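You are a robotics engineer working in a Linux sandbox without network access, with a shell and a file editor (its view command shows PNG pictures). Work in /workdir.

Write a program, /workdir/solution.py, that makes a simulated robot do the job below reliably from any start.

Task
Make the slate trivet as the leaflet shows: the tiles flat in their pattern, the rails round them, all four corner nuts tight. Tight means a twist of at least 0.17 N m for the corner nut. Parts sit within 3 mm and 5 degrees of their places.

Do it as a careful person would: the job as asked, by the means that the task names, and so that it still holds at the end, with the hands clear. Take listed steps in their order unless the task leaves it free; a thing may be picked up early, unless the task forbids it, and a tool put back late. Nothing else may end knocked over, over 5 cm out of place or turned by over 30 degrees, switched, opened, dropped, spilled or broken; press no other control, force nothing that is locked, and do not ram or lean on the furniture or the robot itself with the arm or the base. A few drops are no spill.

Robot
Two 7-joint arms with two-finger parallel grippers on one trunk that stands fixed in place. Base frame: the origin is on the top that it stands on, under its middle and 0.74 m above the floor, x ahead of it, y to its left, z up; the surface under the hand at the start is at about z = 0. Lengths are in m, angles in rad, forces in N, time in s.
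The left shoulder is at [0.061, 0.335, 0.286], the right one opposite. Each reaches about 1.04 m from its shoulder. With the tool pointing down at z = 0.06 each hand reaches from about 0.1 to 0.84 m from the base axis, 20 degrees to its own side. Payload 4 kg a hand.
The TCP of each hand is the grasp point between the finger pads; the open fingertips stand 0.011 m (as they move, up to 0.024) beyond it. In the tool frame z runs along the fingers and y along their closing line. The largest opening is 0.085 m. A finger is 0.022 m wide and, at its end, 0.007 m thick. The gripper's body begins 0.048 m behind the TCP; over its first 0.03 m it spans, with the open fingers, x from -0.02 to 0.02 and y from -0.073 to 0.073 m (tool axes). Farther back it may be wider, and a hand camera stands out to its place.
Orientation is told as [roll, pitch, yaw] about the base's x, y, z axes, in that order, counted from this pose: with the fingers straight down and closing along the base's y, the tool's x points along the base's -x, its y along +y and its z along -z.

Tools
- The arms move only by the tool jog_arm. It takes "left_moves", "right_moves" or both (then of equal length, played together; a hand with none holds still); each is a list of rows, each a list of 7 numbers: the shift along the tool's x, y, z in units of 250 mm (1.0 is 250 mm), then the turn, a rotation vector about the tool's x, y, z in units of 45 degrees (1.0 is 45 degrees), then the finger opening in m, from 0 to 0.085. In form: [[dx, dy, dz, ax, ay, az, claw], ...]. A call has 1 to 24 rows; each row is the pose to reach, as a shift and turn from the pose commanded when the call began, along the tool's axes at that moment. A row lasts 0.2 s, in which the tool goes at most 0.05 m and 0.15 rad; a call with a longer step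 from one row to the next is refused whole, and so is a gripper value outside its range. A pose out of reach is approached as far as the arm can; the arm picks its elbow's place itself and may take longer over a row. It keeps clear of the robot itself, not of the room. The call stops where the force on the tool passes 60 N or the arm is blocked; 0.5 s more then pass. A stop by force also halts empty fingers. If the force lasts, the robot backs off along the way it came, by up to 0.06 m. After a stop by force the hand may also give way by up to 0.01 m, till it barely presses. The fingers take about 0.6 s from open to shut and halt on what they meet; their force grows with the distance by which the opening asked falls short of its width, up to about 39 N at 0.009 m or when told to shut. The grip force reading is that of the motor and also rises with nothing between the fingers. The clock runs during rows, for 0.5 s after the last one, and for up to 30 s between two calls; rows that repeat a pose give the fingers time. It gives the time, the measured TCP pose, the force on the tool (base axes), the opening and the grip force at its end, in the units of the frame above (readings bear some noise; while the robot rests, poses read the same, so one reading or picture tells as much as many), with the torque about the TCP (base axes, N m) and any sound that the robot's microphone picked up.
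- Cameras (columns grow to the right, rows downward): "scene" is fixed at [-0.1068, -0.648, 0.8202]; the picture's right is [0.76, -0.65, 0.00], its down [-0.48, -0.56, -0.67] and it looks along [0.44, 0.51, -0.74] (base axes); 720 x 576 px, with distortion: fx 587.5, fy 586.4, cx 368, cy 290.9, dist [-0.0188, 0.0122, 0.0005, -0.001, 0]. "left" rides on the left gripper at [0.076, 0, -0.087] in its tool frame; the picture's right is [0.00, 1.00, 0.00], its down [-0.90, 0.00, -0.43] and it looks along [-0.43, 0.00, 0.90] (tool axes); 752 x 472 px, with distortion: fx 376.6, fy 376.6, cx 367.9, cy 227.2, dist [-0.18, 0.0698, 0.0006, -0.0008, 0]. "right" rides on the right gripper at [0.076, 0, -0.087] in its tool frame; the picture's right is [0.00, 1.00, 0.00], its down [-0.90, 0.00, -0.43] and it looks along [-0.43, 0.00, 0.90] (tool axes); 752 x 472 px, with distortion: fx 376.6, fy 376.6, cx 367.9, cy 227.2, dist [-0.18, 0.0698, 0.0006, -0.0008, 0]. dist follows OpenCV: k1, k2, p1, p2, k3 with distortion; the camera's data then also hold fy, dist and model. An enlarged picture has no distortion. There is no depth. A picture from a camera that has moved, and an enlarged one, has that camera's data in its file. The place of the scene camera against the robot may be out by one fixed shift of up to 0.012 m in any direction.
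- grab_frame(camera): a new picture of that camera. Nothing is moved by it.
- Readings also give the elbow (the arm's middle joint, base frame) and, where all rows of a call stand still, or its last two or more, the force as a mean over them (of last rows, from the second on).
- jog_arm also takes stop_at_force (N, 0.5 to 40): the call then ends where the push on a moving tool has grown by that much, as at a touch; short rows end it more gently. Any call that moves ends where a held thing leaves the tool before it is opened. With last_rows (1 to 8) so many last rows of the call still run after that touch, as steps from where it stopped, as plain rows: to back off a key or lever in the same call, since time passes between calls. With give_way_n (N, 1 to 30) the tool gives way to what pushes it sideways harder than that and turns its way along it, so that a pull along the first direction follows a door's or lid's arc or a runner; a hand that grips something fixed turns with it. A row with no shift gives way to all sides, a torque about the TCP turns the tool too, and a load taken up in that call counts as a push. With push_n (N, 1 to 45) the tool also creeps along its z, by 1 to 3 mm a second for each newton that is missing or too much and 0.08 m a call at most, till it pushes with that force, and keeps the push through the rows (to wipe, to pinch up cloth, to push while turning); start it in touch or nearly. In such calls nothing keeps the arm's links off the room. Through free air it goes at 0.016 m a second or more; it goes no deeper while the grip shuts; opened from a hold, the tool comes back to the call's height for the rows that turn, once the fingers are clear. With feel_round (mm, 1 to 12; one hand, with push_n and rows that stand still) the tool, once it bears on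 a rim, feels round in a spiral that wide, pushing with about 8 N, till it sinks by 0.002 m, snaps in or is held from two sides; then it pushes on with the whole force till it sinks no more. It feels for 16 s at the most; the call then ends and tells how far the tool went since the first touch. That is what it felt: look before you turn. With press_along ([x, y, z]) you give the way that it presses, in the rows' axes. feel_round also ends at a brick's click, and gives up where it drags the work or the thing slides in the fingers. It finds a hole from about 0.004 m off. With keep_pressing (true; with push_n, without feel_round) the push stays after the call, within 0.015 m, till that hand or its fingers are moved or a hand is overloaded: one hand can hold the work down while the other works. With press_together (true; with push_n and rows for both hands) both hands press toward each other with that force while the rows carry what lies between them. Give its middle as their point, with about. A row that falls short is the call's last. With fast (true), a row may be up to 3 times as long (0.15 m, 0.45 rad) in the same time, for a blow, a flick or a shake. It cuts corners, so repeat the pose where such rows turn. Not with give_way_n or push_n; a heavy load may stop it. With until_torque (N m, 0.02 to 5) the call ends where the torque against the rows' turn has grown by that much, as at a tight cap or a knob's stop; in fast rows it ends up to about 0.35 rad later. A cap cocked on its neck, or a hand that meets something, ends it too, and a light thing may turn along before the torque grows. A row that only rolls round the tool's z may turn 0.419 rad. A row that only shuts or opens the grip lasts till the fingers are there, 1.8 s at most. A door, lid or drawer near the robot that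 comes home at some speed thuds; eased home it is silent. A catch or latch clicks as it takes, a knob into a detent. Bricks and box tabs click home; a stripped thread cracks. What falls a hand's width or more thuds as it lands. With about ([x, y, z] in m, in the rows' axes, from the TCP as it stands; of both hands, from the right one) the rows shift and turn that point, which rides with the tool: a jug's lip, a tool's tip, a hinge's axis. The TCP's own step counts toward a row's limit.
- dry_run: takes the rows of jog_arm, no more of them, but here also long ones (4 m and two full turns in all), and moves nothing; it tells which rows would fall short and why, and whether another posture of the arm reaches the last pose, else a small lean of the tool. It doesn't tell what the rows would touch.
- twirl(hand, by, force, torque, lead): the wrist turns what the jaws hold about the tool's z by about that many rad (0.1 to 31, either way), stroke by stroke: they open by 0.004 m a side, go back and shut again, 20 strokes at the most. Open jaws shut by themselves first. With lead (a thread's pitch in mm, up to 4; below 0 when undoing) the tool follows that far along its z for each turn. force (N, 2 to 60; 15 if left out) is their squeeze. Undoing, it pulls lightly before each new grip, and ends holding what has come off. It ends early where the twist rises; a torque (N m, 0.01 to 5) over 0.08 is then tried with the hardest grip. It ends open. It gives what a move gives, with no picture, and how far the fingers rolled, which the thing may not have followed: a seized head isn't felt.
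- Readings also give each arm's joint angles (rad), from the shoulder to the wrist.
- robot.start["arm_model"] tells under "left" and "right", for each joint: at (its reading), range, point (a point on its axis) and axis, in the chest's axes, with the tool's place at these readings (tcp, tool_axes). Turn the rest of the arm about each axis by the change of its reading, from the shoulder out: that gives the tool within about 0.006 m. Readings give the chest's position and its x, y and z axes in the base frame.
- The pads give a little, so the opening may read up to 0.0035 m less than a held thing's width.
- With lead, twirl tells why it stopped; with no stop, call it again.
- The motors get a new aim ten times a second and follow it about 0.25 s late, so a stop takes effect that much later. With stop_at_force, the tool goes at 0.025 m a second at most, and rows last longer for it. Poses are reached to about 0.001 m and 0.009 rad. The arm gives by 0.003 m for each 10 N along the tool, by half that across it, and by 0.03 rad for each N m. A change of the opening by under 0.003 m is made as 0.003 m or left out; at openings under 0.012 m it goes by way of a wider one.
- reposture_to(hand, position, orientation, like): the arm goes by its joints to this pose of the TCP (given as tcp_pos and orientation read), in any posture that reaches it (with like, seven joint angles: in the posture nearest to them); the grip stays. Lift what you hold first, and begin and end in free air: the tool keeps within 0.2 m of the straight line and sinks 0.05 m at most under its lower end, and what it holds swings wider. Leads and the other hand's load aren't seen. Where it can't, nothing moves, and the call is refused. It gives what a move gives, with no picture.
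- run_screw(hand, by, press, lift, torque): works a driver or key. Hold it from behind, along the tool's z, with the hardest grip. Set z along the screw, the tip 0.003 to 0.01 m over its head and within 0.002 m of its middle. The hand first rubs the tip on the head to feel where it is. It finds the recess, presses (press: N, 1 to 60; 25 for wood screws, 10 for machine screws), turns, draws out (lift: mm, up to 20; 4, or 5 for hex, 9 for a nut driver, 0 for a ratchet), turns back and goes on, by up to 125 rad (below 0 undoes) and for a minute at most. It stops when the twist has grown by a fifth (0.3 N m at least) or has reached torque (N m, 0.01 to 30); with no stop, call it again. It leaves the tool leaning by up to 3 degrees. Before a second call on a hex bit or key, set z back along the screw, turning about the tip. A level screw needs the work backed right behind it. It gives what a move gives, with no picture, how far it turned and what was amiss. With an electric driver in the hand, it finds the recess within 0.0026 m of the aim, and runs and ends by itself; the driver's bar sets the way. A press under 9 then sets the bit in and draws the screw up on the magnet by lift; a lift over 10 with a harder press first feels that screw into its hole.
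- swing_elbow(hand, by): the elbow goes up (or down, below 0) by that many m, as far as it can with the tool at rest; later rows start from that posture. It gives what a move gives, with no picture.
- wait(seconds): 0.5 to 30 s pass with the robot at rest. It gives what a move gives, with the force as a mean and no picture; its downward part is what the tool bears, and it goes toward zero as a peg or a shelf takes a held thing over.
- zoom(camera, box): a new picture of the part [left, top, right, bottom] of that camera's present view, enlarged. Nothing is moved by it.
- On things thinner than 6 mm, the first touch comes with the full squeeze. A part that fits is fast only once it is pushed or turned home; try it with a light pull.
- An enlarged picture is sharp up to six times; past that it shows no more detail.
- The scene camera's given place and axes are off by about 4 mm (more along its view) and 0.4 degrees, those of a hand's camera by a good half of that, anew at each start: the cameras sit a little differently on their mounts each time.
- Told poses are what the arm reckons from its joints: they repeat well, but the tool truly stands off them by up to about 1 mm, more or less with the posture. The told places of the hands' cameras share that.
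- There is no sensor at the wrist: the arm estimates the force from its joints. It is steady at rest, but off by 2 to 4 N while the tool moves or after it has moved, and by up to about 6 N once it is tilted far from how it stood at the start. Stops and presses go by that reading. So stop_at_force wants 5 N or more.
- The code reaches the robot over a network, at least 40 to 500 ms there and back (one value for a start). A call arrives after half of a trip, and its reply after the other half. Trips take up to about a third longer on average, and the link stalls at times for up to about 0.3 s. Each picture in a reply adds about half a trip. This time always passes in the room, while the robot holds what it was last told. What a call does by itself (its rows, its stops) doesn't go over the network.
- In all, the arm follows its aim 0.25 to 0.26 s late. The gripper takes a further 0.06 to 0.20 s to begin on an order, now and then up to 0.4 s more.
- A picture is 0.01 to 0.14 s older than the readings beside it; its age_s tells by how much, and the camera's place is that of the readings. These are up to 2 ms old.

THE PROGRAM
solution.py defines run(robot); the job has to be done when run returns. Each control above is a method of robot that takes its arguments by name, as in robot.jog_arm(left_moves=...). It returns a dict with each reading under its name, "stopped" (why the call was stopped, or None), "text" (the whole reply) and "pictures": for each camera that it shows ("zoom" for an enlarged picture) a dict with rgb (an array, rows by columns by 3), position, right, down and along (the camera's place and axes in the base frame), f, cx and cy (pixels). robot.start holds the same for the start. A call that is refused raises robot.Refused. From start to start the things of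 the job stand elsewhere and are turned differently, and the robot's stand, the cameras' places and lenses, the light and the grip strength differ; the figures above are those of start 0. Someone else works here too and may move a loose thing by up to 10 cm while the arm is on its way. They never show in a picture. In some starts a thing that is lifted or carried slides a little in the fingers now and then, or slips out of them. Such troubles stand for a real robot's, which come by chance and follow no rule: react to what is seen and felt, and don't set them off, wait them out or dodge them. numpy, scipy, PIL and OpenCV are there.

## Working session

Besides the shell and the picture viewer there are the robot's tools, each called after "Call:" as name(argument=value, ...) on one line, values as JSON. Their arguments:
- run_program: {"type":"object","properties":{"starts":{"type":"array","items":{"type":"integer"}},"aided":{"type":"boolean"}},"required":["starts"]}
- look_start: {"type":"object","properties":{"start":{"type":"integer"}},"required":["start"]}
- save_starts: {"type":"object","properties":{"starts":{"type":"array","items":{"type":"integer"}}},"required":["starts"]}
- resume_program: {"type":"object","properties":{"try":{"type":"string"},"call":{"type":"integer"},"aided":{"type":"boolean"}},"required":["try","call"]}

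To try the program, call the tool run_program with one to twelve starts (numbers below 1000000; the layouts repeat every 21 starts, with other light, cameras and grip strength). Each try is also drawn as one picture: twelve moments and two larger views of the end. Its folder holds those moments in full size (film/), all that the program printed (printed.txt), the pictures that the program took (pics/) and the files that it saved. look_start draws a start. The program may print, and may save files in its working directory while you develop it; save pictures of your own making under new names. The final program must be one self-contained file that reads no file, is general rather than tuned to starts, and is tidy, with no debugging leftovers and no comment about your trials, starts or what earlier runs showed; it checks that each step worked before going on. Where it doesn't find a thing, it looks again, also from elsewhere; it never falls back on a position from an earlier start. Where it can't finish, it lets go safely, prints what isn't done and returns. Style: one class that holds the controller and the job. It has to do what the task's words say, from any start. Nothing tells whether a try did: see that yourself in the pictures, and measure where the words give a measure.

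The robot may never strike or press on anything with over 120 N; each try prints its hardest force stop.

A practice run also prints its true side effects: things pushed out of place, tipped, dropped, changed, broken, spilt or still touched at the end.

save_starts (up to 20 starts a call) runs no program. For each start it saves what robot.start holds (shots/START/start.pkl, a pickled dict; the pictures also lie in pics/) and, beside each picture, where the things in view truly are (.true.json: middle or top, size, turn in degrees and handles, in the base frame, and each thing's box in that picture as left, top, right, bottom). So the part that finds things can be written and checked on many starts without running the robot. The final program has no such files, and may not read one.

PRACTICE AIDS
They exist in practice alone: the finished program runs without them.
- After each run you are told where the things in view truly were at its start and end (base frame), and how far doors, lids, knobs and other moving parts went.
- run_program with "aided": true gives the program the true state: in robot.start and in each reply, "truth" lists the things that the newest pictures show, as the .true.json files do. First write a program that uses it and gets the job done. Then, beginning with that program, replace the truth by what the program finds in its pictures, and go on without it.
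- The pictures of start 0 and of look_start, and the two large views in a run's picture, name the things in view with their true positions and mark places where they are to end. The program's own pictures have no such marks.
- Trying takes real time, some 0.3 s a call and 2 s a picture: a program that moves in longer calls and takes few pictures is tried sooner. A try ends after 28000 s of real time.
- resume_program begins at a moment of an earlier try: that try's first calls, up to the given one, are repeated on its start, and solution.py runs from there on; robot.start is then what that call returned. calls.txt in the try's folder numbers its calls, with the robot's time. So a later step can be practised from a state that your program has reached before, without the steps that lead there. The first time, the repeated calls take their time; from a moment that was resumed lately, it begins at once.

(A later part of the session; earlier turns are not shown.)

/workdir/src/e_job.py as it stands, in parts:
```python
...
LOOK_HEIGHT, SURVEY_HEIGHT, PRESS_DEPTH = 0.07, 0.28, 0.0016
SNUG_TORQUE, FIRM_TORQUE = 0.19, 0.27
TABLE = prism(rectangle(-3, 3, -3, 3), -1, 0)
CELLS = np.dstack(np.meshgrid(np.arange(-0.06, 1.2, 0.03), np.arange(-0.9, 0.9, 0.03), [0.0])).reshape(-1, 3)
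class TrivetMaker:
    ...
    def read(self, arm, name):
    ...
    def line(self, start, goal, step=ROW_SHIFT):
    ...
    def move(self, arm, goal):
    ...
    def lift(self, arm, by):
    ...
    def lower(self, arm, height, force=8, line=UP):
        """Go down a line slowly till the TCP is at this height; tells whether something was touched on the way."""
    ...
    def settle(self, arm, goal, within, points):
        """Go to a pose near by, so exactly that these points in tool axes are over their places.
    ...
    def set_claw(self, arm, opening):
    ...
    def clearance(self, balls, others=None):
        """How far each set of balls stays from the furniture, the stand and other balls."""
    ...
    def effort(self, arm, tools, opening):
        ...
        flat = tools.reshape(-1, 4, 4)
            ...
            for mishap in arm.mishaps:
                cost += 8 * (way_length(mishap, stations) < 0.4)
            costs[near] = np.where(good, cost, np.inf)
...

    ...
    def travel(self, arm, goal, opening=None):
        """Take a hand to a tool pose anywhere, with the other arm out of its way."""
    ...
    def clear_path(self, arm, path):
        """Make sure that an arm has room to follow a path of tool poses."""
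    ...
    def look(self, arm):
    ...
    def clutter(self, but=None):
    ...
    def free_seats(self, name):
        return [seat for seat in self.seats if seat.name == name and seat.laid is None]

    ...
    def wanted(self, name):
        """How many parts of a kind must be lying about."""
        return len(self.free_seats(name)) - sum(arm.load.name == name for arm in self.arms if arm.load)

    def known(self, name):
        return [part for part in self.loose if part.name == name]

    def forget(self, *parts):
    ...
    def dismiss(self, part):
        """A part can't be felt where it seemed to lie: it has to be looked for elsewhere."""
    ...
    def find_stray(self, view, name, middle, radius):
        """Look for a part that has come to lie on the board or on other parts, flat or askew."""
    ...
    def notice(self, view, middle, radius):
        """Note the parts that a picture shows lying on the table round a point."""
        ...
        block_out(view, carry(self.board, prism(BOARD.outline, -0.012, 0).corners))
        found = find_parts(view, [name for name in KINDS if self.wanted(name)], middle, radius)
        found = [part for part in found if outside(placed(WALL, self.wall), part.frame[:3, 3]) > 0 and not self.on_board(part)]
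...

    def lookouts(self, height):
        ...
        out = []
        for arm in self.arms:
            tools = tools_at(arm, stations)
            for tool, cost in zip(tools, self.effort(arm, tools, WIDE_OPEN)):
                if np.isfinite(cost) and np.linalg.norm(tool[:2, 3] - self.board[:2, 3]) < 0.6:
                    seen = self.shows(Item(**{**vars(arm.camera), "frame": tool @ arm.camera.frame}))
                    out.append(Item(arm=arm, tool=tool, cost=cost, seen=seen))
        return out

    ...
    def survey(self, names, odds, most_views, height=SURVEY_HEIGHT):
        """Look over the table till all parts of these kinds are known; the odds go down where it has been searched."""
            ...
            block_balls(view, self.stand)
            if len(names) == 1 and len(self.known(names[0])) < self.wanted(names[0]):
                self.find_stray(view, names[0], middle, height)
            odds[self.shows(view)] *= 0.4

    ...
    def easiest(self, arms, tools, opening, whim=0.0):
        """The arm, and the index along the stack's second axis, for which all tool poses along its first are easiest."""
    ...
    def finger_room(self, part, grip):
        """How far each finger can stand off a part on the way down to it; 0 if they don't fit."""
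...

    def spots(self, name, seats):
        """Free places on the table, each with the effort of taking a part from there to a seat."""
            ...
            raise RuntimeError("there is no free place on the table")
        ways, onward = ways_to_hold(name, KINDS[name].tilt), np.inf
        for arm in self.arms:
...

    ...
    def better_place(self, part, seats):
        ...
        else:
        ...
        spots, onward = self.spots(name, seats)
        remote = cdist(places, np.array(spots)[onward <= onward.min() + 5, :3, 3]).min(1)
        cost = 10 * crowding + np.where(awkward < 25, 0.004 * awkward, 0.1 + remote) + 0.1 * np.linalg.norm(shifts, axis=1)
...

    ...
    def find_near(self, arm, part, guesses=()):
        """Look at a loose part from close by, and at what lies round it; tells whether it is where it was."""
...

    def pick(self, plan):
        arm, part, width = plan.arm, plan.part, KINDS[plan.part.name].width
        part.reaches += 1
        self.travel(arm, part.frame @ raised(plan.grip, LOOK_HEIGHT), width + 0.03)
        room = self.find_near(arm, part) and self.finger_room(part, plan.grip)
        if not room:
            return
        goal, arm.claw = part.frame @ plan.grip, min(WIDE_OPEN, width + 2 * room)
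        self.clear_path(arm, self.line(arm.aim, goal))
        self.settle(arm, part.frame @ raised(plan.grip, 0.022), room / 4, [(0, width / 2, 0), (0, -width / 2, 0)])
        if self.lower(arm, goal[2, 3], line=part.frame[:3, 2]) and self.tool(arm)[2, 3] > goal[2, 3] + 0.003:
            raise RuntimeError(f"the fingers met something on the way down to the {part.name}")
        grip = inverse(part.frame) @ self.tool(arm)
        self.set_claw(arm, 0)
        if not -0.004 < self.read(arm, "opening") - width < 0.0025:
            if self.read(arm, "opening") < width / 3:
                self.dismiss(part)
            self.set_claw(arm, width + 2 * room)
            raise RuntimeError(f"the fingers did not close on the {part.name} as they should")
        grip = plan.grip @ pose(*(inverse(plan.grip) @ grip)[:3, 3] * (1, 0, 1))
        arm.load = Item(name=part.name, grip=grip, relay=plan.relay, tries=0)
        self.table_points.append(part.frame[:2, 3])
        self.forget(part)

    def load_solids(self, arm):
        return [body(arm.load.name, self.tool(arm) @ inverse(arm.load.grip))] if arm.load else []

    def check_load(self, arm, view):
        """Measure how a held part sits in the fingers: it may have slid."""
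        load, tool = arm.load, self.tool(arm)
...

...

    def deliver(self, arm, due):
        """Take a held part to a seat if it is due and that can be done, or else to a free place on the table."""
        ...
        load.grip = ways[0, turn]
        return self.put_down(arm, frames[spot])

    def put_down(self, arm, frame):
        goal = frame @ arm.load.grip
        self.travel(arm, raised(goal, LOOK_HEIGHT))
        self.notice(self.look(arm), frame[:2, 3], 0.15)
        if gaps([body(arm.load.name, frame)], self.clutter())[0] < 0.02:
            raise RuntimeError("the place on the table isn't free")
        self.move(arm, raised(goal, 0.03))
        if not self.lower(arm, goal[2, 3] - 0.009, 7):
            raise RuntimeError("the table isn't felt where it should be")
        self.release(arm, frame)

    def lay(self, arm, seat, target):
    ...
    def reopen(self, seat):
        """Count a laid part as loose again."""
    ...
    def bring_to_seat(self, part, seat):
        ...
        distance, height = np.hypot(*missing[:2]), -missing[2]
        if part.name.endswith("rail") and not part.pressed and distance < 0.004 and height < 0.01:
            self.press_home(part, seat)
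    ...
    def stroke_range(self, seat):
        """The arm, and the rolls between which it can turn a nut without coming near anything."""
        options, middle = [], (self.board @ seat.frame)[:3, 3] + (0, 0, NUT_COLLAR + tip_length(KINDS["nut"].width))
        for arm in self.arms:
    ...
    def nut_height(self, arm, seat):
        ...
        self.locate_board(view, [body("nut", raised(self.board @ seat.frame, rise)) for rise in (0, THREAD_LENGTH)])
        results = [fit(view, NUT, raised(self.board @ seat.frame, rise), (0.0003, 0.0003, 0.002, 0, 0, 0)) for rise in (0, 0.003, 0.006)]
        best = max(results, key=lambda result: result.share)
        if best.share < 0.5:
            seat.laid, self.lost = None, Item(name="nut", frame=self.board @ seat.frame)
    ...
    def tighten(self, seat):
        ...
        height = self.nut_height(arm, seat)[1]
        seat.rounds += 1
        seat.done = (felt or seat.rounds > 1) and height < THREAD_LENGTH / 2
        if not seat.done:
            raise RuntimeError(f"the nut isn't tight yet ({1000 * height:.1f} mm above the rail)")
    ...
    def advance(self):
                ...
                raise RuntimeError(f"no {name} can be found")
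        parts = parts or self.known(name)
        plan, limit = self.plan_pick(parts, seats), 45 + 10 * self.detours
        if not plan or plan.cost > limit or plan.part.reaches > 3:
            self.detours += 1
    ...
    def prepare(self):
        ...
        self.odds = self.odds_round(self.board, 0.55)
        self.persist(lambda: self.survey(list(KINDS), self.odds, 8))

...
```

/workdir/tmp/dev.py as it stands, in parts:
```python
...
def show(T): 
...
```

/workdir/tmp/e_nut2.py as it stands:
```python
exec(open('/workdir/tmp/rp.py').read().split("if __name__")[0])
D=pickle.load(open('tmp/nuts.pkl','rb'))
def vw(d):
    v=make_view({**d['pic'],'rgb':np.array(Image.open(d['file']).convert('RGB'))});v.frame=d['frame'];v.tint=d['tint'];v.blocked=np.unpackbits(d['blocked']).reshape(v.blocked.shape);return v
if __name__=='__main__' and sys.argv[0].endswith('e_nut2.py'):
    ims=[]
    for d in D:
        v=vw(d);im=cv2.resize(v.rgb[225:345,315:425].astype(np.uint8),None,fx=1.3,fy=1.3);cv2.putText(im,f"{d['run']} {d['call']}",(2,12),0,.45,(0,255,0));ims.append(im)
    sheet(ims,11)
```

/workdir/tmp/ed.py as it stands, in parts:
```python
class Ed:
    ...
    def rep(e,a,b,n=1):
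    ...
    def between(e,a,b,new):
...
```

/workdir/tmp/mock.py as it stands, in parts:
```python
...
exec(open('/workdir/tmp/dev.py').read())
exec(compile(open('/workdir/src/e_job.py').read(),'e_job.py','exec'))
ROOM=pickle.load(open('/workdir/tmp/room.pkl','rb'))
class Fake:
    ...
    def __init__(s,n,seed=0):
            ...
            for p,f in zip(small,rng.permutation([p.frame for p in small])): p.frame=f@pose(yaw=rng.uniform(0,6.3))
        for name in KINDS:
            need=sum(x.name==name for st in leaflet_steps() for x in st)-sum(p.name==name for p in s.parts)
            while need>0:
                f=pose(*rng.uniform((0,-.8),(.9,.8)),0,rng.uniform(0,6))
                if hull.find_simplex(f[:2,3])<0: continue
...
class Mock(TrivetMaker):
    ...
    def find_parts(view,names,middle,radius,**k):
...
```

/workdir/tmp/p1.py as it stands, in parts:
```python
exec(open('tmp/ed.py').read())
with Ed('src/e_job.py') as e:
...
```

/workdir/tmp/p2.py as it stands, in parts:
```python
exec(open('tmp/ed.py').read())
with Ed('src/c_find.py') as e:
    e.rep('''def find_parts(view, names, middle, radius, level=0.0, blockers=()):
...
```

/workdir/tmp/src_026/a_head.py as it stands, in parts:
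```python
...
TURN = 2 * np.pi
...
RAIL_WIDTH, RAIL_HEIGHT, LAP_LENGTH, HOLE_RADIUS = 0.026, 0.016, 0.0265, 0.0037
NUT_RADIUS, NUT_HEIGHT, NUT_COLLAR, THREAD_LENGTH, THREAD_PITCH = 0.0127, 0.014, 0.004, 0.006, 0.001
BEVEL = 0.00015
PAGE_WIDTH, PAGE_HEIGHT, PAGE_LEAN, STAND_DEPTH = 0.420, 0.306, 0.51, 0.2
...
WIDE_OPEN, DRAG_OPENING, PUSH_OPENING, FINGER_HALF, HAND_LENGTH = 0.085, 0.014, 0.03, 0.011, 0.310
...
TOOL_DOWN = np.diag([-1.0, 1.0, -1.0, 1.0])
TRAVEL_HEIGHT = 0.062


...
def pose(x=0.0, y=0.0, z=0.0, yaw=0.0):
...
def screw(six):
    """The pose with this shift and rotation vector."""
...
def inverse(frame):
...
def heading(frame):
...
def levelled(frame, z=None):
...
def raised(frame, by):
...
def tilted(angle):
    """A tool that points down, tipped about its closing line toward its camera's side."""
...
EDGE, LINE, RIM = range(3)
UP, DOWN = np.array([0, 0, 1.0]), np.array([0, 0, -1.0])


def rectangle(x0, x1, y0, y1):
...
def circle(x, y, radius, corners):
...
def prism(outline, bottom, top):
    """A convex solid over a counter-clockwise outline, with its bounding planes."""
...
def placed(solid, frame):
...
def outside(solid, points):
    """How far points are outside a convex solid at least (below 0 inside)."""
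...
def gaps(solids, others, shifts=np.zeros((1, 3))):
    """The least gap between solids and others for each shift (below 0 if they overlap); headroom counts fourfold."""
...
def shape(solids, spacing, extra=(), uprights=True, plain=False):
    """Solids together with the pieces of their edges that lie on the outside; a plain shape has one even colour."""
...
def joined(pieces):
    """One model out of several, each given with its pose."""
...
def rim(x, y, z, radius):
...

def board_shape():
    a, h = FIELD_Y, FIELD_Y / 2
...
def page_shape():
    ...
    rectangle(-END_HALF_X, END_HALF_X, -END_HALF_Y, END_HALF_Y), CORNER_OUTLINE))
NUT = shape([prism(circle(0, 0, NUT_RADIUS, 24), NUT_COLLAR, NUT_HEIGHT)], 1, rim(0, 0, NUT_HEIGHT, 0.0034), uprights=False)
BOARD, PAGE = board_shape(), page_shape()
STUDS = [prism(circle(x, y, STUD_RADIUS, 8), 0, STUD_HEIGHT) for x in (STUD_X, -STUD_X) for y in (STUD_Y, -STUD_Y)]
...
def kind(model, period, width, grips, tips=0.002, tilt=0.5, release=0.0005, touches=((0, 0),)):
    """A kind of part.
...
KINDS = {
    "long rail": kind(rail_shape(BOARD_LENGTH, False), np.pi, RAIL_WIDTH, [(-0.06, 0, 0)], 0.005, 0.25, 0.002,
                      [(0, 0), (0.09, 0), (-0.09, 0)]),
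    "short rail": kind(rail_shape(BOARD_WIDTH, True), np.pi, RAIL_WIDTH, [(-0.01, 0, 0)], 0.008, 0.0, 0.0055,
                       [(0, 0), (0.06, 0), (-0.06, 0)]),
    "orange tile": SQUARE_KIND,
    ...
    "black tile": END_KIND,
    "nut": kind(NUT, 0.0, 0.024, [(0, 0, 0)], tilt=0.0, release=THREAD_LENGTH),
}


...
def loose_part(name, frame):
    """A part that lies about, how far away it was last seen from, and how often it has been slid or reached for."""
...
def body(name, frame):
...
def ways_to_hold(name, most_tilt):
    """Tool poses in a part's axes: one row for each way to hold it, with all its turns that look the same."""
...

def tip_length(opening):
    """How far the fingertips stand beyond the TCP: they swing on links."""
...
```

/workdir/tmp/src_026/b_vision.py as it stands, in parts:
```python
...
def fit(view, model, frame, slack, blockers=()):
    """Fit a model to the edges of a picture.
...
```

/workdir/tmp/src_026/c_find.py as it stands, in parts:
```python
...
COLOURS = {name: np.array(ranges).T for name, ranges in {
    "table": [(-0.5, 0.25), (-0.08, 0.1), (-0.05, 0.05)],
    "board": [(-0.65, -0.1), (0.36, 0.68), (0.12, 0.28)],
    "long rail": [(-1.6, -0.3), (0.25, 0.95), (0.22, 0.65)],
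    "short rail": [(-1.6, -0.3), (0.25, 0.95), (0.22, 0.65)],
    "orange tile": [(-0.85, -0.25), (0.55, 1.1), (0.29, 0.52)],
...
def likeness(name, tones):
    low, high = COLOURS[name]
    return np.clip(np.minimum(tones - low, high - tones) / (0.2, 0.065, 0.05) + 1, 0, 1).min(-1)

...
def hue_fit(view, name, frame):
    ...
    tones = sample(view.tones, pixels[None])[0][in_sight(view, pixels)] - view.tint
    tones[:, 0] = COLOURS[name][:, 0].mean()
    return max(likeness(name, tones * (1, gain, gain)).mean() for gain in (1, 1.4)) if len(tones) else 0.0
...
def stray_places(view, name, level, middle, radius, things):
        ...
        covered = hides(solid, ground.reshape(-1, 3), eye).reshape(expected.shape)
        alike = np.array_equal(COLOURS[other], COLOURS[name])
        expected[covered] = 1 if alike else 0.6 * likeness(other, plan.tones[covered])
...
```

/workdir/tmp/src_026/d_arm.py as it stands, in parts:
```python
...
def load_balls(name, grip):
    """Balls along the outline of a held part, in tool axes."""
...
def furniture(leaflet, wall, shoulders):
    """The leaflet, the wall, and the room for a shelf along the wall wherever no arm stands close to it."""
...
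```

View /workdir/tmp/a.png

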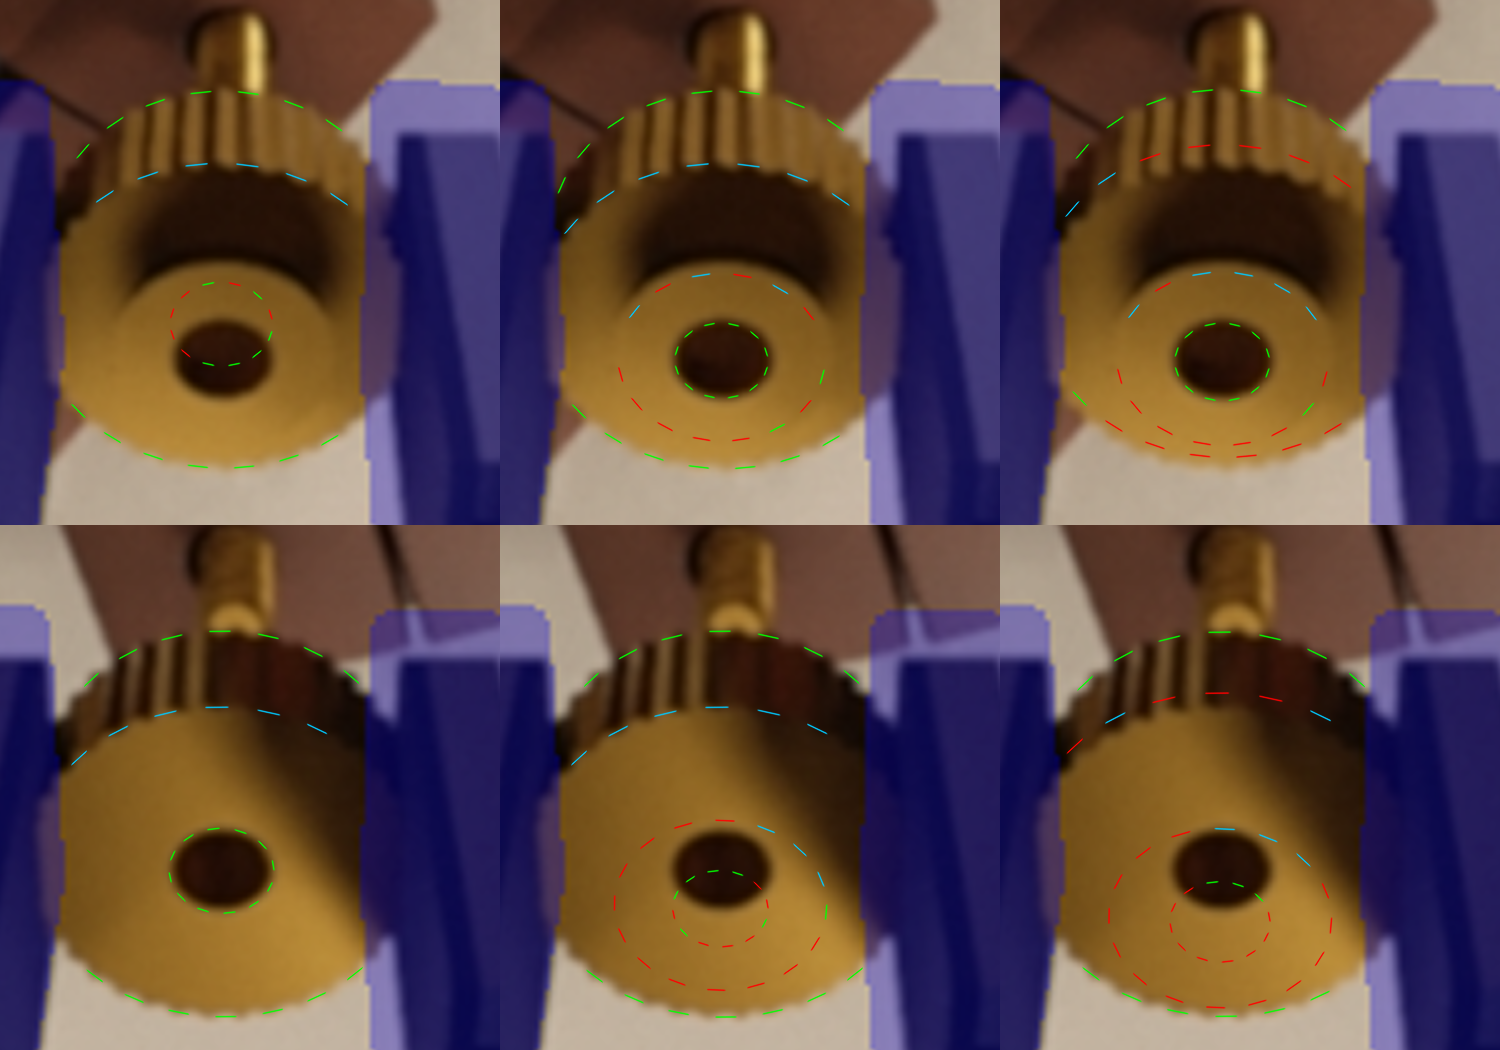

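```bash
cd /workdir; cat > tmp/e_nut4.py <<'E'
exec(open('/workdir/tmp/e_nut2.py').read().split("if __name__=='__main__' and sys")[0])
UPT=shape([prism(circle(0,0,NUT_RADIUS,24),0,.01)],1,rim(0,0,.014,0.0032),uprights=False)
NUT2=shape([prism(circle(0,0,NUT_RADIUS,24),.004,.014)],1,rim(0,0,.014,0.0032),uprights=False)
def chk(view,m,grip,tool):
    model=joined([(m,inverse(grip))]);snug=(0.0015, 0.0006, 0.001, 0.002, 0.006, 0)
    results=[fit(view,model,tool,snug)]
    if results[0].share<.88:
        for reach, slid in [(0.006, 0), (0.012, 0)] + [(0.003, 0.006 * k) for k in range(-4, 5)]:
            rough = fit(view, model, tool @ pose(x=slid), (reach, 0.0007, 0.7 * reach, 0.004, 15 * reach, 0))
            results.append(fit(view, model, rough.frame, snug))
    return max(results, key=lambda result: (result.support - 0.35) * result.seen - 100 * np.linalg.norm((result.frame - tool)[:3, 3]))
for d in D:
    v=vw(d);rs=[chk(v,m,d['grip'],d['tool']) for m in (NUT,NUT2,UPT)]
    print(d['run'],d['call'],' | '.join('%.2f %.2f %d %s'%(r.share,r.support,r.seen,show(inverse(d['tool'])@r.frame)) for r in rs), '  %.2f'%(rs[2].support-rs[1].support))
E
time python tmp/e_nut4.py
```

```text
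23_28 504 1.00 0.83 26 [0.3 -0.1 -0.4 | -0.00 0.01 0.00] | 1.00 0.92 26 [0.5 -0.1 -0.5 | -0.00 -0.02 -0.00] | 0.89 0.65 27 [4.1 -0.1 -2.3 | -0.01 -12.57 0.01]   -0.27
23_28 557 1.00 0.83 24 [0.7 -0.1 -0.1 | 0.00 -0.02 -0.00] | 1.00 0.82 24 [0.9 -0.1 -0.4 | 0.00 -0.04 0.00] | 0.88 0.52 26 [0.7 -0.0 -0.0 | -0.00 -0.04 0.00]   -0.31
23_28 615 1.00 0.78 27 [0.4 -0.2 -0.3 | 0.00 -0.01 -0.00] | 1.00 0.90 27 [0.6 -0.2 -0.5 | 0.00 -0.04 -0.00] | 0.88 0.65 26 [4.7 -0.2 -2.6 | -0.01 -12.45 0.04]   -0.24
23_28 669 1.00 0.84 27 [0.9 -0.2 -0.0 | 0.00 -0.00 0.00] | 1.00 0.96 27 [1.0 -0.2 -0.1 | 0.00 -0.05 0.00] | 0.85 0.71 26 [0.2 -0.1 -4.4 | 0.03 0.16 0.00]   -0.25
23_28 681 1.00 0.81 26 [0.5 -0.2 -0.4 | 0.00 -0.01 0.00] | 1.00 0.99 27 [0.5 -0.2 -0.5 | 0.00 -0.06 -0.00] | 0.65 0.68 26 [0.7 -0.2 -4.6 | 0.00 -0.30 0.00]   -0.31
23_30 429 0.96 0.76 26 [0.7 0.3 -0.3 | -0.00 -0.03 -0.00] | 0.96 0.88 26 [0.8 0.3 -0.4 | -0.00 -0.06 0.00] | 0.88 0.67 26 [4.6 0.3 -2.0 | 0.00 -13.21 -0.01]   -0.21
23_30 482 0.96 0.75 27 [0.7 0.2 -0.2 | -0.00 0.00 0.00] | 0.96 0.84 26 [0.8 0.3 -0.3 | -0.00 -0.02 -0.00] | 0.92 0.70 26 [4.6 0.3 -2.0 | -0.02 -12.93 0.03]   -0.14
23_30 533 0.96 0.78 26 [0.7 0.3 -0.3 | -0.00 -0.01 -0.00] | 0.96 0.83 26 [0.9 0.3 -0.6 | -0.00 -0.04 0.00] | 0.96 0.72 26 [1.1 0.4 -4.9 | 0.01 0.15 -0.00]   -0.11
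23_30 591 1.00 0.84 25 [0.9 0.3 -0.3 | -0.00 -0.02 -0.00] | 1.00 0.97 25 [1.0 0.3 -0.4 | -0.00 -0.06 0.00] | 0.78 0.57 27 [-0.1 0.2 -3.4 | -0.02 -1.27 -0.00]   -0.40
23_30 603 0.96 0.75 27 [0.5 0.3 -0.3 | -0.00 -0.03 -0.00] | 0.96 0.84 27 [0.6 0.3 -0.5 | -0.00 -0.01 0.00] | 0.96 0.72 26 [0.7 0.2 -4.3 | -0.01 -0.39 -0.00]   -0.12
25_23 469 1.00 0.70 26 [0.2 0.3 -0.4 | 0.00 0.04 -0.00] | 1.00 0.73 26 [0.2 0.3 -0.4 | 0.00 -0.00 0.00] | 0.92 0.63 26 [4.1 0.3 -2.2 | -0.01 -12.81 0.03]   -0.10
25_23 523 0.96 0.76 27 [0.6 0.1 -0.1 | -0.00 0.02 -0.00] | 0.96 0.84 27 [0.8 0.0 -0.3 | -0.00 -0.00 0.00] | 0.85 0.60 26 [0.6 0.2 -3.9 | 0.01 -0.21 -0.00]   -0.24
25_23 584 1.00 0.72 26 [0.5 0.0 -0.5 | 0.00 -0.02 0.00] | 1.00 0.94 26 [0.5 0.1 -0.5 | 0.00 -0.07 0.00] | 0.81 0.60 26 [4.0 0.1 -1.8 | 0.00 -12.98 -0.02]   -0.34
25_23 635 1.00 0.80 28 [-0.1 0.1 0.5 | -0.00 0.09 -0.00] | 1.00 0.86 28 [0.1 0.1 0.3 | -0.00 0.06 -0.00] | 0.75 0.59 28 [-0.3 0.1 -3.3 | 0.01 0.36 -0.00]   -0.27
26_26 503 0.96 0.78 26 [0.0 0.1 -0.5 | -0.00 0.02 -0.00] | 1.00 0.86 26 [0.2 0.1 -0.7 | -0.00 0.02 -0.00] | 0.92 0.65 26 [3.8 0.0 -2.5 | -0.01 -12.31 0.03]   -0.21
26_26 560 1.00 0.87 26 [0.8 0.1 0.4 | -0.00 0.03 -0.00] | 1.00 0.89 26 [1.0 0.1 0.2 | -0.00 0.00 0.00] | 1.00 0.76 26 [4.8 0.1 -1.6 | -0.00 -12.96 -0.01]   -0.14
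26_26 621 1.00 0.84 25 [0.2 0.1 0.5 | -0.00 0.03 0.00] | 1.00 0.87 25 [0.4 0.0 0.2 | -0.00 -0.00 0.00] | 0.96 0.71 26 [3.7 0.1 -0.8 | -0.02 -13.37 -0.02]   -0.16
26_26 681 1.00 0.86 26 [-0.5 -0.0 -0.0 | 0.00 0.03 -0.00] | 1.00 0.75 26 [-0.4 -0.0 -0.1 | 0.00 0.03 0.00] | 1.00 0.90 26 [0.8 -0.0 -3.4 | 0.00 4.76 0.00]   0.15
26_26 695 1.00 0.83 26 [-0.2 0.1 -0.4 | -0.00 0.03 -0.00] | 1.00 0.84 26 [-0.0 0.1 -0.7 | -0.00 0.00 0.00] | 1.00 0.73 25 [3.3 0.1 -1.8 | 0.02 -12.78 -0.01]   -0.10
26_32 576 1.00 0.84 25 [0.3 -0.3 -0.2 | 0.00 0.01 -0.00] | 1.00 0.96 25 [0.5 -0.4 -0.3 | 0.00 -0.02 0.00] | 0.92 0.66 25 [5.2 -0.4 -1.1 | 0.01 -16.40 0.03]   -0.30
26_32 633 1.00 0.81 25 [0.6 -0.3 -0.1 | 0.00 0.02 0.00] | 1.00 0.84 25 [0.7 -0.3 -0.3 | 0.00 -0.02 0.00] | 0.88 0.67 25 [4.6 -0.4 -2.1 | -0.01 -12.86 0.02]   -0.17
26_32 691 1.00 0.85 25 [0.0 -0.1 -0.0 | 0.00 0.02 0.00] | 1.00 0.88 25 [0.2 -0.2 -0.3 | 0.00 0.00 -0.00] | 0.92 0.69 24 [4.1 -0.2 -2.5 | 0.01 -12.53 -0.01]   -0.19
26_32 747 1.00 0.88 25 [-0.5 -0.4 0.4 | 0.00 0.05 -0.00] | 1.00 0.76 25 [-0.3 -0.4 0.2 | 0.00 0.06 0.00] | 1.00 0.94 25 [0.7 -0.4 -2.9 | 0.01 5.01 0.01]   0.18
26_32 759 1.00 0.86 25 [0.4 -0.3 0.1 | 0.00 0.03 -0.00] | 1.00 0.95 25 [0.5 -0.3 0.0 | 0.00 -0.02 -0.00] | 0.96 0.69 25 [5.1 -0.4 -0.9 | 0.00 -16.58 -0.04]   -0.25
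26_36 455 1.00 0.84 24 [0.1 0.3 -0.1 | -0.00 0.01 0.00] | 1.00 0.89 24 [0.3 0.3 -0.3 | -0.00 -0.02 -0.00] | 0.96 0.72 24 [0.3 0.3 -4.3 | -0.01 0.07 0.00]   -0.18
26_36 522 0.96 0.77 24 [0.9 -0.2 -0.4 | 0.00 -0.08 0.00] | 1.00 0.82 24 [1.1 -0.2 -0.7 | 0.00 -0.11 0.00] | 0.96 0.74 25 [4.9 -0.1 -2.5 | 0.00 -12.93 0.02]   -0.08
26_36 575 1.00 0.82 27 [-0.0 -0.1 -0.1 | -0.00 0.03 0.00] | 1.00 0.84 26 [0.1 -0.1 -0.3 | -0.00 0.01 0.00] | 0.89 0.62 28 [3.8 -0.1 -1.6 | 0.00 -12.77 -0.02]   -0.22
26_36 637 0.96 0.82 26 [-0.1 0.3 -0.4 | -0.00 -0.01 0.00] | 0.96 0.89 26 [0.1 0.3 -0.5 | -0.00 -0.05 0.00] | 1.00 0.64 26 [0.1 0.2 -4.2 | -0.02 -0.83 0.00]   -0.25
26_39 474 0.77 0.59 26 [-1.4 0.9 2.9 | -0.03 0.40 -0.00] | 0.85 0.65 27 [-1.2 1.1 2.5 | -0.03 0.71 0.00] | 1.00 0.89 26 [-1.4 1.0 -0.8 | -0.00 -0.04 -0.00]   0.23
26_39 594 1.00 0.78 26 [0.4 1.0 -0.3 | -0.01 0.04 -0.00] | 1.00 0.86 26 [0.5 1.0 -0.5 | -0.01 0.01 0.00] | 0.96 0.66 26 [4.5 1.1 -2.7 | -0.01 -12.01 0.02]   -0.20
26_39 651 1.00 0.82 27 [0.0 1.0 -0.4 | -0.01 0.02 0.00] | 1.00 0.97 26 [0.1 1.0 -0.6 | -0.01 -0.02 0.00] | 0.69 0.61 26 [0.2 1.0 -4.7 | -0.03 0.03 0.00]   -0.36
26_39 711 1.00 0.77 26 [0.3 0.9 -0.7 | -0.01 -0.02 0.00] | 1.00 0.90 26 [0.4 1.0 -0.8 | -0.01 -0.05 -0.00] | 0.65 0.62 26 [-0.3 1.0 -5.6 | -0.03 0.51 0.00]   -0.28
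26_39 724 0.96 0.77 26 [0.0 1.0 -0.7 | -0.01 -0.04 -0.00] | 0.96 0.87 26 [0.2 1.0 -0.8 | -0.01 -0.06 0.00] | 0.92 0.69 26 [4.2 1.1 -3.1 | -0.01 -12.11 -0.01]   -0.18
26_41 503 1.00 0.80 26 [0.4 0.5 -0.3 | -0.00 0.00 -0.00] | 1.00 0.86 26 [0.6 0.5 -0.5 | -0.01 -0.03 -0.00] | 0.93 0.61 27 [6.0 0.6 -1.9 | -0.02 -16.67 0.06]   -0.25
26_41 558 1.00 0.81 25 [-0.3 0.5 0.5 | -0.01 0.13 -0.00] | 1.00 0.78 25 [-0.2 0.5 0.4 | -0.01 0.11 0.00] | 0.96 0.68 25 [2.6 0.5 -0.5 | 0.01 -11.78 -0.01]   -0.10
26_41 611 1.00 0.82 27 [-0.2 0.5 -0.1 | -0.00 0.12 0.00] | 1.00 0.78 28 [-0.1 0.5 -0.2 | -0.00 0.10 -0.00] | 0.96 0.67 27 [3.3 0.6 -1.7 | -0.00 -11.75 -0.00]   -0.11
26_41 669 1.00 0.82 25 [0.7 0.5 -0.7 | -0.00 -0.03 -0.00] | 1.00 0.88 25 [0.8 0.5 -0.9 | -0.00 -0.07 0.00] | 1.00 0.73 25 [4.3 0.5 -1.6 | 0.01 -13.73 -0.03]   -0.15
26_41 669 1.00 0.82 25 [0.7 0.5 -0.7 | -0.00 -0.03 -0.00] | 1.00 0.88 25 [0.8 0.5 -0.9 | -0.00 -0.07 0.00] | 1.00 0.73 25 [4.3 0.5 -1.6 | 0.01 -13.73 -0.03]   -0.15
26_41 669 0.96 0.77 24 [0.5 0.5 -0.5 | -0.00 -0.06 0.00] | 0.96 0.81 24 [0.7 0.5 -0.8 | -0.00 -0.09 -0.00] | 0.92 0.64 25 [3.9 0.5 -1.2 | 0.01 -13.60 0.01]   -0.17
26_41 669 1.00 0.79 24 [0.6 0.5 -0.6 | -0.00 -0.04 -0.00] | 0.96 0.84 24 [0.8 0.5 -0.9 | -0.00 -0.07 0.00] | 0.96 0.69 24 [4.4 0.6 -1.8 | 0.00 -13.62 0.01]   -0.15
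real	0m10.102s
user	0m9.934s
sys	0m0.339s
```

```bash
cd /workdir; cp -r src tmp/src_pre_nut; python - <<'E'
exec(open('tmp/ed.py').read())
with Ed('src/a_head.py') as e:
    e.rep('''NUT_RADIUS, NUT_HEIGHT, NUT_COLLAR, THREAD_LENGTH, THREAD_PITCH = 0.0127, 0.014, 0.004, 0.006, 0.001
''','''NUT_RADIUS, NUT_HEAD, NUT_COLLAR, COLLAR_RADIUS, BORE_RADIUS = 0.0127, 0.010, 0.004, 0.0075, 0.0033
NUT_HEIGHT, NUT_WIDTH, THREAD_LENGTH, THREAD_PITCH = NUT_HEAD + NUT_COLLAR, 0.024, 0.006, 0.001
''')
    e.rep('''TRAVEL_HEIGHT = 0.062
''','''TRAVEL_HEIGHT, TURNING_TILT = 0.062, 1.0
''')
    e.rep('''def board_shape():''','''def nut_shape(bottom):
    """A nut's head at this height, with the mouth of its bore: on the head, or on the collar of an upturned one."""
    head = prism(circle(0, 0, NUT_RADIUS, 24), bottom, bottom + NUT_HEAD)
    return shape([head], 1, rim(0, 0, NUT_HEIGHT, BORE_RADIUS), uprights=False)


def tipped_nut_shape():
    """A nut that stands on its rim, its collar toward -x."""
    half = NUT_HEAD / 2
    collar, head = prism(circle(0, 0, COLLAR_RADIUS, 12), half, half + NUT_COLLAR), prism(circle(0, 0, NUT_RADIUS, 24), -half, half)
    nut = joined([(shape([head, collar], 1), pose(z=NUT_RADIUS) @ QUARTER_TURN)])
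    model = shape([prism(rectangle(-half - NUT_COLLAR, half, -NUT_RADIUS, NUT_RADIUS), 0, 1.5 * NUT_RADIUS)], 1)
    model.edges, model.solids = nut.edges, [prism(rectangle(-half, half, -half, half), 0, BEVEL)] + nut.solids
    return model


def board_shape():''')
    e.rep('''UP, DOWN = np.array([0, 0, 1.0]), np.array([0, 0, -1.0])
''','''UP, DOWN = np.array([0, 0, 1.0]), np.array([0, 0, -1.0])
QUARTER_TURN = screw([0, 0, 0, 0, -np.pi / 2, 0])
''')
    e.rep('''NUT = shape([prism(circle(0, 0, NUT_RADIUS, 24), NUT_COLLAR, NUT_HEIGHT)], 1, rim(0, 0, NUT_HEIGHT, 0.0034), uprights=False)
BOARD, PAGE = board_shape(), page_shape()''','''NUT, BOARD, PAGE = nut_shape(NUT_COLLAR), board_shape(), page_shape()''')
    e.rep('''    "nut": kind(NUT, 0.0, 0.024, [(0, 0, 0)], tilt=0.0, release=THREAD_LENGTH),
}
''','''    "nut": kind(NUT, 0.0, NUT_WIDTH, [(0, 0, 0)], tilt=0.0, release=THREAD_LENGTH),
    "upturned nut": kind(nut_shape(0), 0.0, NUT_WIDTH, [(0, 0, 0)], tilt=0.0),
    "tipped nut": kind(tipped_nut_shape(), TURN, NUT_WIDTH, [(0, 0, 0)], 0.004, 0.0),
}
# A nut that has fallen may lie in any of these ways, a quarter turn apart; each with the height of its head's middle.
NUT_LIES = {"upturned nut": NUT_HEAD / 2, "tipped nut": NUT_RADIUS, "nut": NUT_COLLAR + NUT_HEAD / 2}


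def family(name):
    return "nut" if name in NUT_LIES else name
''')
    e.rep('''def tip_length(opening):''','''def quarter_turn(name):
    """How a nut lies after a quarter turn, and the tool's poses in its axes before and after, the fingers clear of the table."""
    lies = list(NUT_LIES)
    turned = lies[lies.index(name) + 1]
    before, after = NUT_LIES[name], NUT_LIES[turned]
    x, z = 0.0015 + FINGER_HALF * np.array([np.cos(TURNING_TILT), np.sin(TURNING_TILT)]) - (after, before)
    tool = pose(x, 0, z) @ tilted(TURNING_TILT) @ pose(z=-tip_length(NUT_WIDTH))
    return turned, pose(z=before) @ tool, pose(z=after) @ QUARTER_TURN @ tool


def tip_length(opening):''')
with Ed('src/c_find.py') as e:
    e.rep('''    low, high = COLOURS[name]
''','''    low, high = COLOURS[family(name)]
''')
    e.rep("tones[:, 0] = COLOURS[name][:, 0].mean()","tones[:, 0] = COLOURS[family(name)][:, 0].mean()")
    e.rep("alike = np.array_equal(COLOURS[other], COLOURS[name])","alike = np.array_equal(COLOURS[family(other)], COLOURS[family(name)])")
with Ed('src/e_job.py') as e:
    e.rep("cost += 8 * (way_length","cost += 12 * (way_length")
    e.rep("if seat.name == name and seat.laid is None]","if seat.name == family(name) and seat.laid is None]")
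    e.rep("sum(arm.load.name == name for arm in self.arms if arm.load)","sum(family(arm.load.name) == family(name) for arm in self.arms if arm.load)")
    e.rep("[part for part in self.loose if part.name == name]","[part for part in self.loose if family(part.name) == family(name)]")
    e.rep("find_parts(view, [name for name in KINDS if self.wanted(name)], middle, radius)","find_parts(view, [name for name in PART_NAMES if self.wanted(name)], middle, radius)")
    e.rep("self.survey(list(KINDS), self.odds, 8)","self.survey(PART_NAMES, self.odds, 8)")
    e.rep('''TABLE = prism(''','''PART_NAMES = [name for name in KINDS if family(name) == name]
TABLE = prism(''')
    e.rep('KINDS["nut"].width','NUT_WIDTH',0)
    # free places
    e.between('''    def spots(self, name, seats):''','''        ways, onward = ways_to_hold(name, KINDS[name].tilt), np.inf''','''    def free_places(self, name, turns=8):
        """Poses in which a part can be put on the table."""
        points = self.dice.uniform((0.1, -0.7, 0), (0.8, 0.7, 0), (500, 3))
        points = points[Delaunay(self.table_points).find_simplex(points[:, :2]) >= 0]
        others, frames = self.clutter() + self.furniture[:2], []
        for yaw in self.dice.uniform(0, TURN, turns):
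            free = points[gaps([body(name, pose(yaw=yaw))], others, points) > 0.03]
            frames += [pose(*point, yaw) for point in self.dice.permutation(free)[:10]]
        frames = [frame for frame in frames if self.clearance(load_balls(name, inverse(frame))) > 0.03]
        if not frames:
            raise RuntimeError("there is no free place on the table")
        return np.array(frames)

    def spots(self, name, seats):
        """Free places on the table, each with the effort of taking a part from there to a seat."""
        frames = self.free_places(name)
''')
    e.rep("np.array(spots)[onward <= onward.min() + 5, :3, 3]","spots[onward <= onward.min() + 5, :3, 3]")
    e.between('''    def pick(self, plan):''','''    def load_solids(self, arm):''','''    def pick(self, plan):
        arm, part, width = plan.arm, plan.part, KINDS[plan.part.name].width
        part.reaches += 1
        self.travel(arm, part.frame @ raised(plan.grip, LOOK_HEIGHT), width + 0.03)
        room = self.find_near(arm, part) and self.finger_room(part, plan.grip)
        if room:
            self.grasp(arm, part, plan.grip, room, 0.022)
            arm.load.relay = plan.relay

    def grasp(self, arm, part, grip, room, hover):
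        """Come down on a part from this high, each finger standing this far off it, and take hold of it."""
        width, goal = KINDS[part.name].width, part.frame @ grip
        arm.claw = opening = min(WIDE_OPEN, width + 2 * room)
        self.clear_path(arm, self.line(arm.aim, goal))
        self.settle(arm, part.frame @ raised(grip, hover), room / 4, [(0, width / 2, 0), (0, -width / 2, 0)])
        if self.lower(arm, goal[2, 3], line=part.frame[:3, 2]) and self.tool(arm)[2, 3] > goal[2, 3] + 0.003:
            raise RuntimeError(f"the fingers met something on the way down to the {part.name}")
        grip = grip @ pose(*(inverse(goal) @ self.tool(arm))[:3, 3] * (1, 0, 1))
        self.set_claw(arm, 0)
        if not -0.004 < self.read(arm, "opening") - width < 0.0025:
            if self.read(arm, "opening") < width / 3:
                self.dismiss(part)
            self.set_claw(arm, opening)
            raise RuntimeError(f"the fingers did not close on the {part.name} as they should")
        arm.load = Item(name=part.name, grip=grip, relay=False, tries=0)
        self.table_points.append(part.frame[:2, 3])
        self.forget(part)

''')
    e.between('''    def check_load(self, arm, view):''','''    def deliver(self, arm, due):''','''    def match_load(self, arm, view, name):
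        """Fit a kind of part to what a hand holds, which may have slid; the result's pose is that of the tool."""
        tool, model, spin = self.tool(arm), joined([(KINDS[name].shape, inverse(arm.load.grip))]), float(KINDS[name].period > 0)
        snug = (0.0015, 0.0006, 0.001, 0.002, 0.006, 0.005 * spin)
        results = [fit(view, model, tool, snug)]
        # A rail matches along its sides wherever it has slid to.
        if results[0].share < 0.88 or name.endswith("rail"):
            for reach, slid in [(0.006, 0), (0.012, 0)] + [(0.003, 0.006 * k) for k in range(-4, 5)]:
                rough = fit(view, model, tool @ pose(x=slid), (reach, 0.0007, 0.7 * reach, 0.004, 15 * reach, 0.01 * spin))
                results.append(fit(view, model, rough.frame, snug))
        for result in results:
            result.name, result.slid = name, np.linalg.norm((result.frame - tool)[:3, 3])
        return max(results, key=lambda result: (result.support - 0.35) * result.seen - 100 * result.slid)

    def check_load(self, arm, view):
        """Measure how a held part sits in the fingers, and whether a nut is the right way up."""
        load = arm.load
        results = [self.match_load(arm, view, name) for name in (["nut", "upturned nut"] if load.name == "nut" else [load.name])]
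        best = max(results, key=lambda result: result.support - 20 * result.slid)
        if best.share < 0.6:
            raise RuntimeError(f"it can't be seen how the {load.name} sits in the fingers")
        load.name, load.grip = best.name, load.grip @ inverse(best.frame) @ self.tool(arm)
        if load.name == "upturned nut":
            raise RuntimeError("the nut in the fingers is upside down")

    def let_go(self, arm, frame):
        self.loose.append(loose_part(arm.load.name, frame))
        arm.load = None
        self.set_claw(arm, self.read(arm, "opening") + 0.007)
        return self.loose[-1]

    def release(self, arm, frame, guesses=()):
        """Let go of a part, lift the hand and look where the part has come to lie."""
        part = self.let_go(arm, frame)
        self.lift(arm, LOOK_HEIGHT)
        self.find_near(arm, part, guesses)

''')
    e.rep('''        return self.put_down(arm, frames[spot])

    def put_down(self, arm, frame):
        goal = frame @ arm.load.grip
        self.travel(arm, raised(goal, LOOK_HEIGHT))
        self.notice(self.look(arm), frame[:2, 3], 0.15)
        if gaps([body(arm.load.name, frame)], self.clutter())[0] < 0.02:
            raise RuntimeError("the place on the table isn't free")
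        self.move(arm, raised(goal, 0.03))
        if not self.lower(arm, goal[2, 3] - 0.009, 7):
            raise RuntimeError("the table isn't felt where it should be")
        self.release(arm, frame)
''','''        self.take_to_table(arm, frames[spot])
        return self.release(arm, frames[spot])

    def take_to_table(self, arm, frame):
        self.travel(arm, raised(frame @ arm.load.grip, LOOK_HEIGHT))
        self.notice(self.look(arm), frame[:2, 3], 0.15)
        if gaps([body(arm.load.name, frame)], self.clutter())[0] < 0.02:
            raise RuntimeError("the place on the table isn't free")
        self.set_down(arm, frame)

    def set_down(self, arm, frame):
        goal = frame @ arm.load.grip
        self.move(arm, raised(goal, 0.03))
        if not self.lower(arm, goal[2, 3] - 0.009, 7):
            raise RuntimeError("the table isn't felt where it should be")

    def turn_upright(self, arm):
        """Set a nut upright by quarter turns; for each the fingers, leaning far over, take it anew from the table."""
        load, sites = arm.load, self.free_places(arm.load.name, 40)
        load.tries += 1
        load.grip = pose(yaw=-heading(load.grip @ TOOL_DOWN)) @ load.grip
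        sites = sites[outside(placed(BOARD.body, self.board), sites[:, :3, 3]) > 0.11]
        leaning = [load.grip] + [pose(z=0.025) @ tilted(TURNING_TILT - turn) for turn in np.linspace(0, np.pi / 2, 4)]
        self.take_to_table(arm, sites[self.easiest([arm], sites @ np.array(leaning)[:, None], NUT_WIDTH + 0.01)[1]])
        while arm.load.name != "nut":
            part = self.let_go(arm, levelled(self.tool(arm) @ inverse(arm.load.grip), 0))
            turned, before, after = quarter_turn(part.name)
            self.lift(arm, 0.006)
            self.grasp(arm, part, before, 0.004, 0.006)
            arm.load.name, arm.load.grip = turned, after @ inverse(before) @ arm.load.grip
            self.lift(arm, 0.03)
            self.set_down(arm, part.frame)
        self.release(arm, levelled(self.tool(arm) @ inverse(arm.load.grip), 0))
''')
    e.rep('''        if part.name.endswith("rail") and not part.pressed and distance''','''        if part.name != seat.name:
            return False
        if part.name.endswith("rail") and not part.pressed and distance''')
    e.rep('''        results = [fit(view, NUT, raised(self.board @ seat.frame, rise), (0.0003, 0.0003, 0.002, 0, 0, 0)) for rise in (0, 0.003, 0.006)]
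''','''        results = [fit(view, NUT, raised(self.board @ seat.frame, rise), (0.0003, 0.0003, 0.002, 0, 0, 0))
                   for rise in (0, 0.003, 0.006, -NUT_COLLAR)]
''')
    e.rep('''        seat.rounds += 1
        seat.done = (felt or seat.rounds > 1) and height < THREAD_LENGTH / 2
''','''        if not felt and height < -NUT_COLLAR / 2:
            self.reopen(seat).name, seat.rounds = "upturned nut", 0
            raise RuntimeError("the nut spins freely: it is upside down on its stud")
        seat.rounds += 1
        seat.done = (felt or seat.rounds > 1) and height < THREAD_LENGTH / 2
''')
    e.rep('''        for arm in self.arms:
            if arm.load:
                return self.deliver(arm, arm.load.name == name)
''','''        for arm in self.arms:
            if arm.load and arm.load.name not in PART_NAMES and arm.load.tries < 4:
                return self.turn_upright(arm)
            if arm.load:
                return self.deliver(arm, arm.load.name == name)
''')
    e.rep('''        parts = parts or self.known(name)
''','''        parts = parts or self.known(name)
        parts = [part for part in parts if part.name == parts[-1].name]
''')
    e.rep('''            if len(names) == 1 and len(self.known(names[0])) < self.wanted(names[0]):
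                self.find_stray(view, names[0], middle, height)
''','''            for name in KINDS:
                if [family(name)] == list(map(family, names)) and len(self.known(name)) < self.wanted(name):
                    self.find_stray(view, name, middle, height)
''')
E
grep -n "KINDS" src/e_job.py | grep -v "KINDS\[" ; grep -n "for name in KINDS" tmp/mock.py
```

```text
5:PART_NAMES = [name for name in KINDS if family(name) == name]
453:            for name in KINDS:
16:        for name in KINDS:
```

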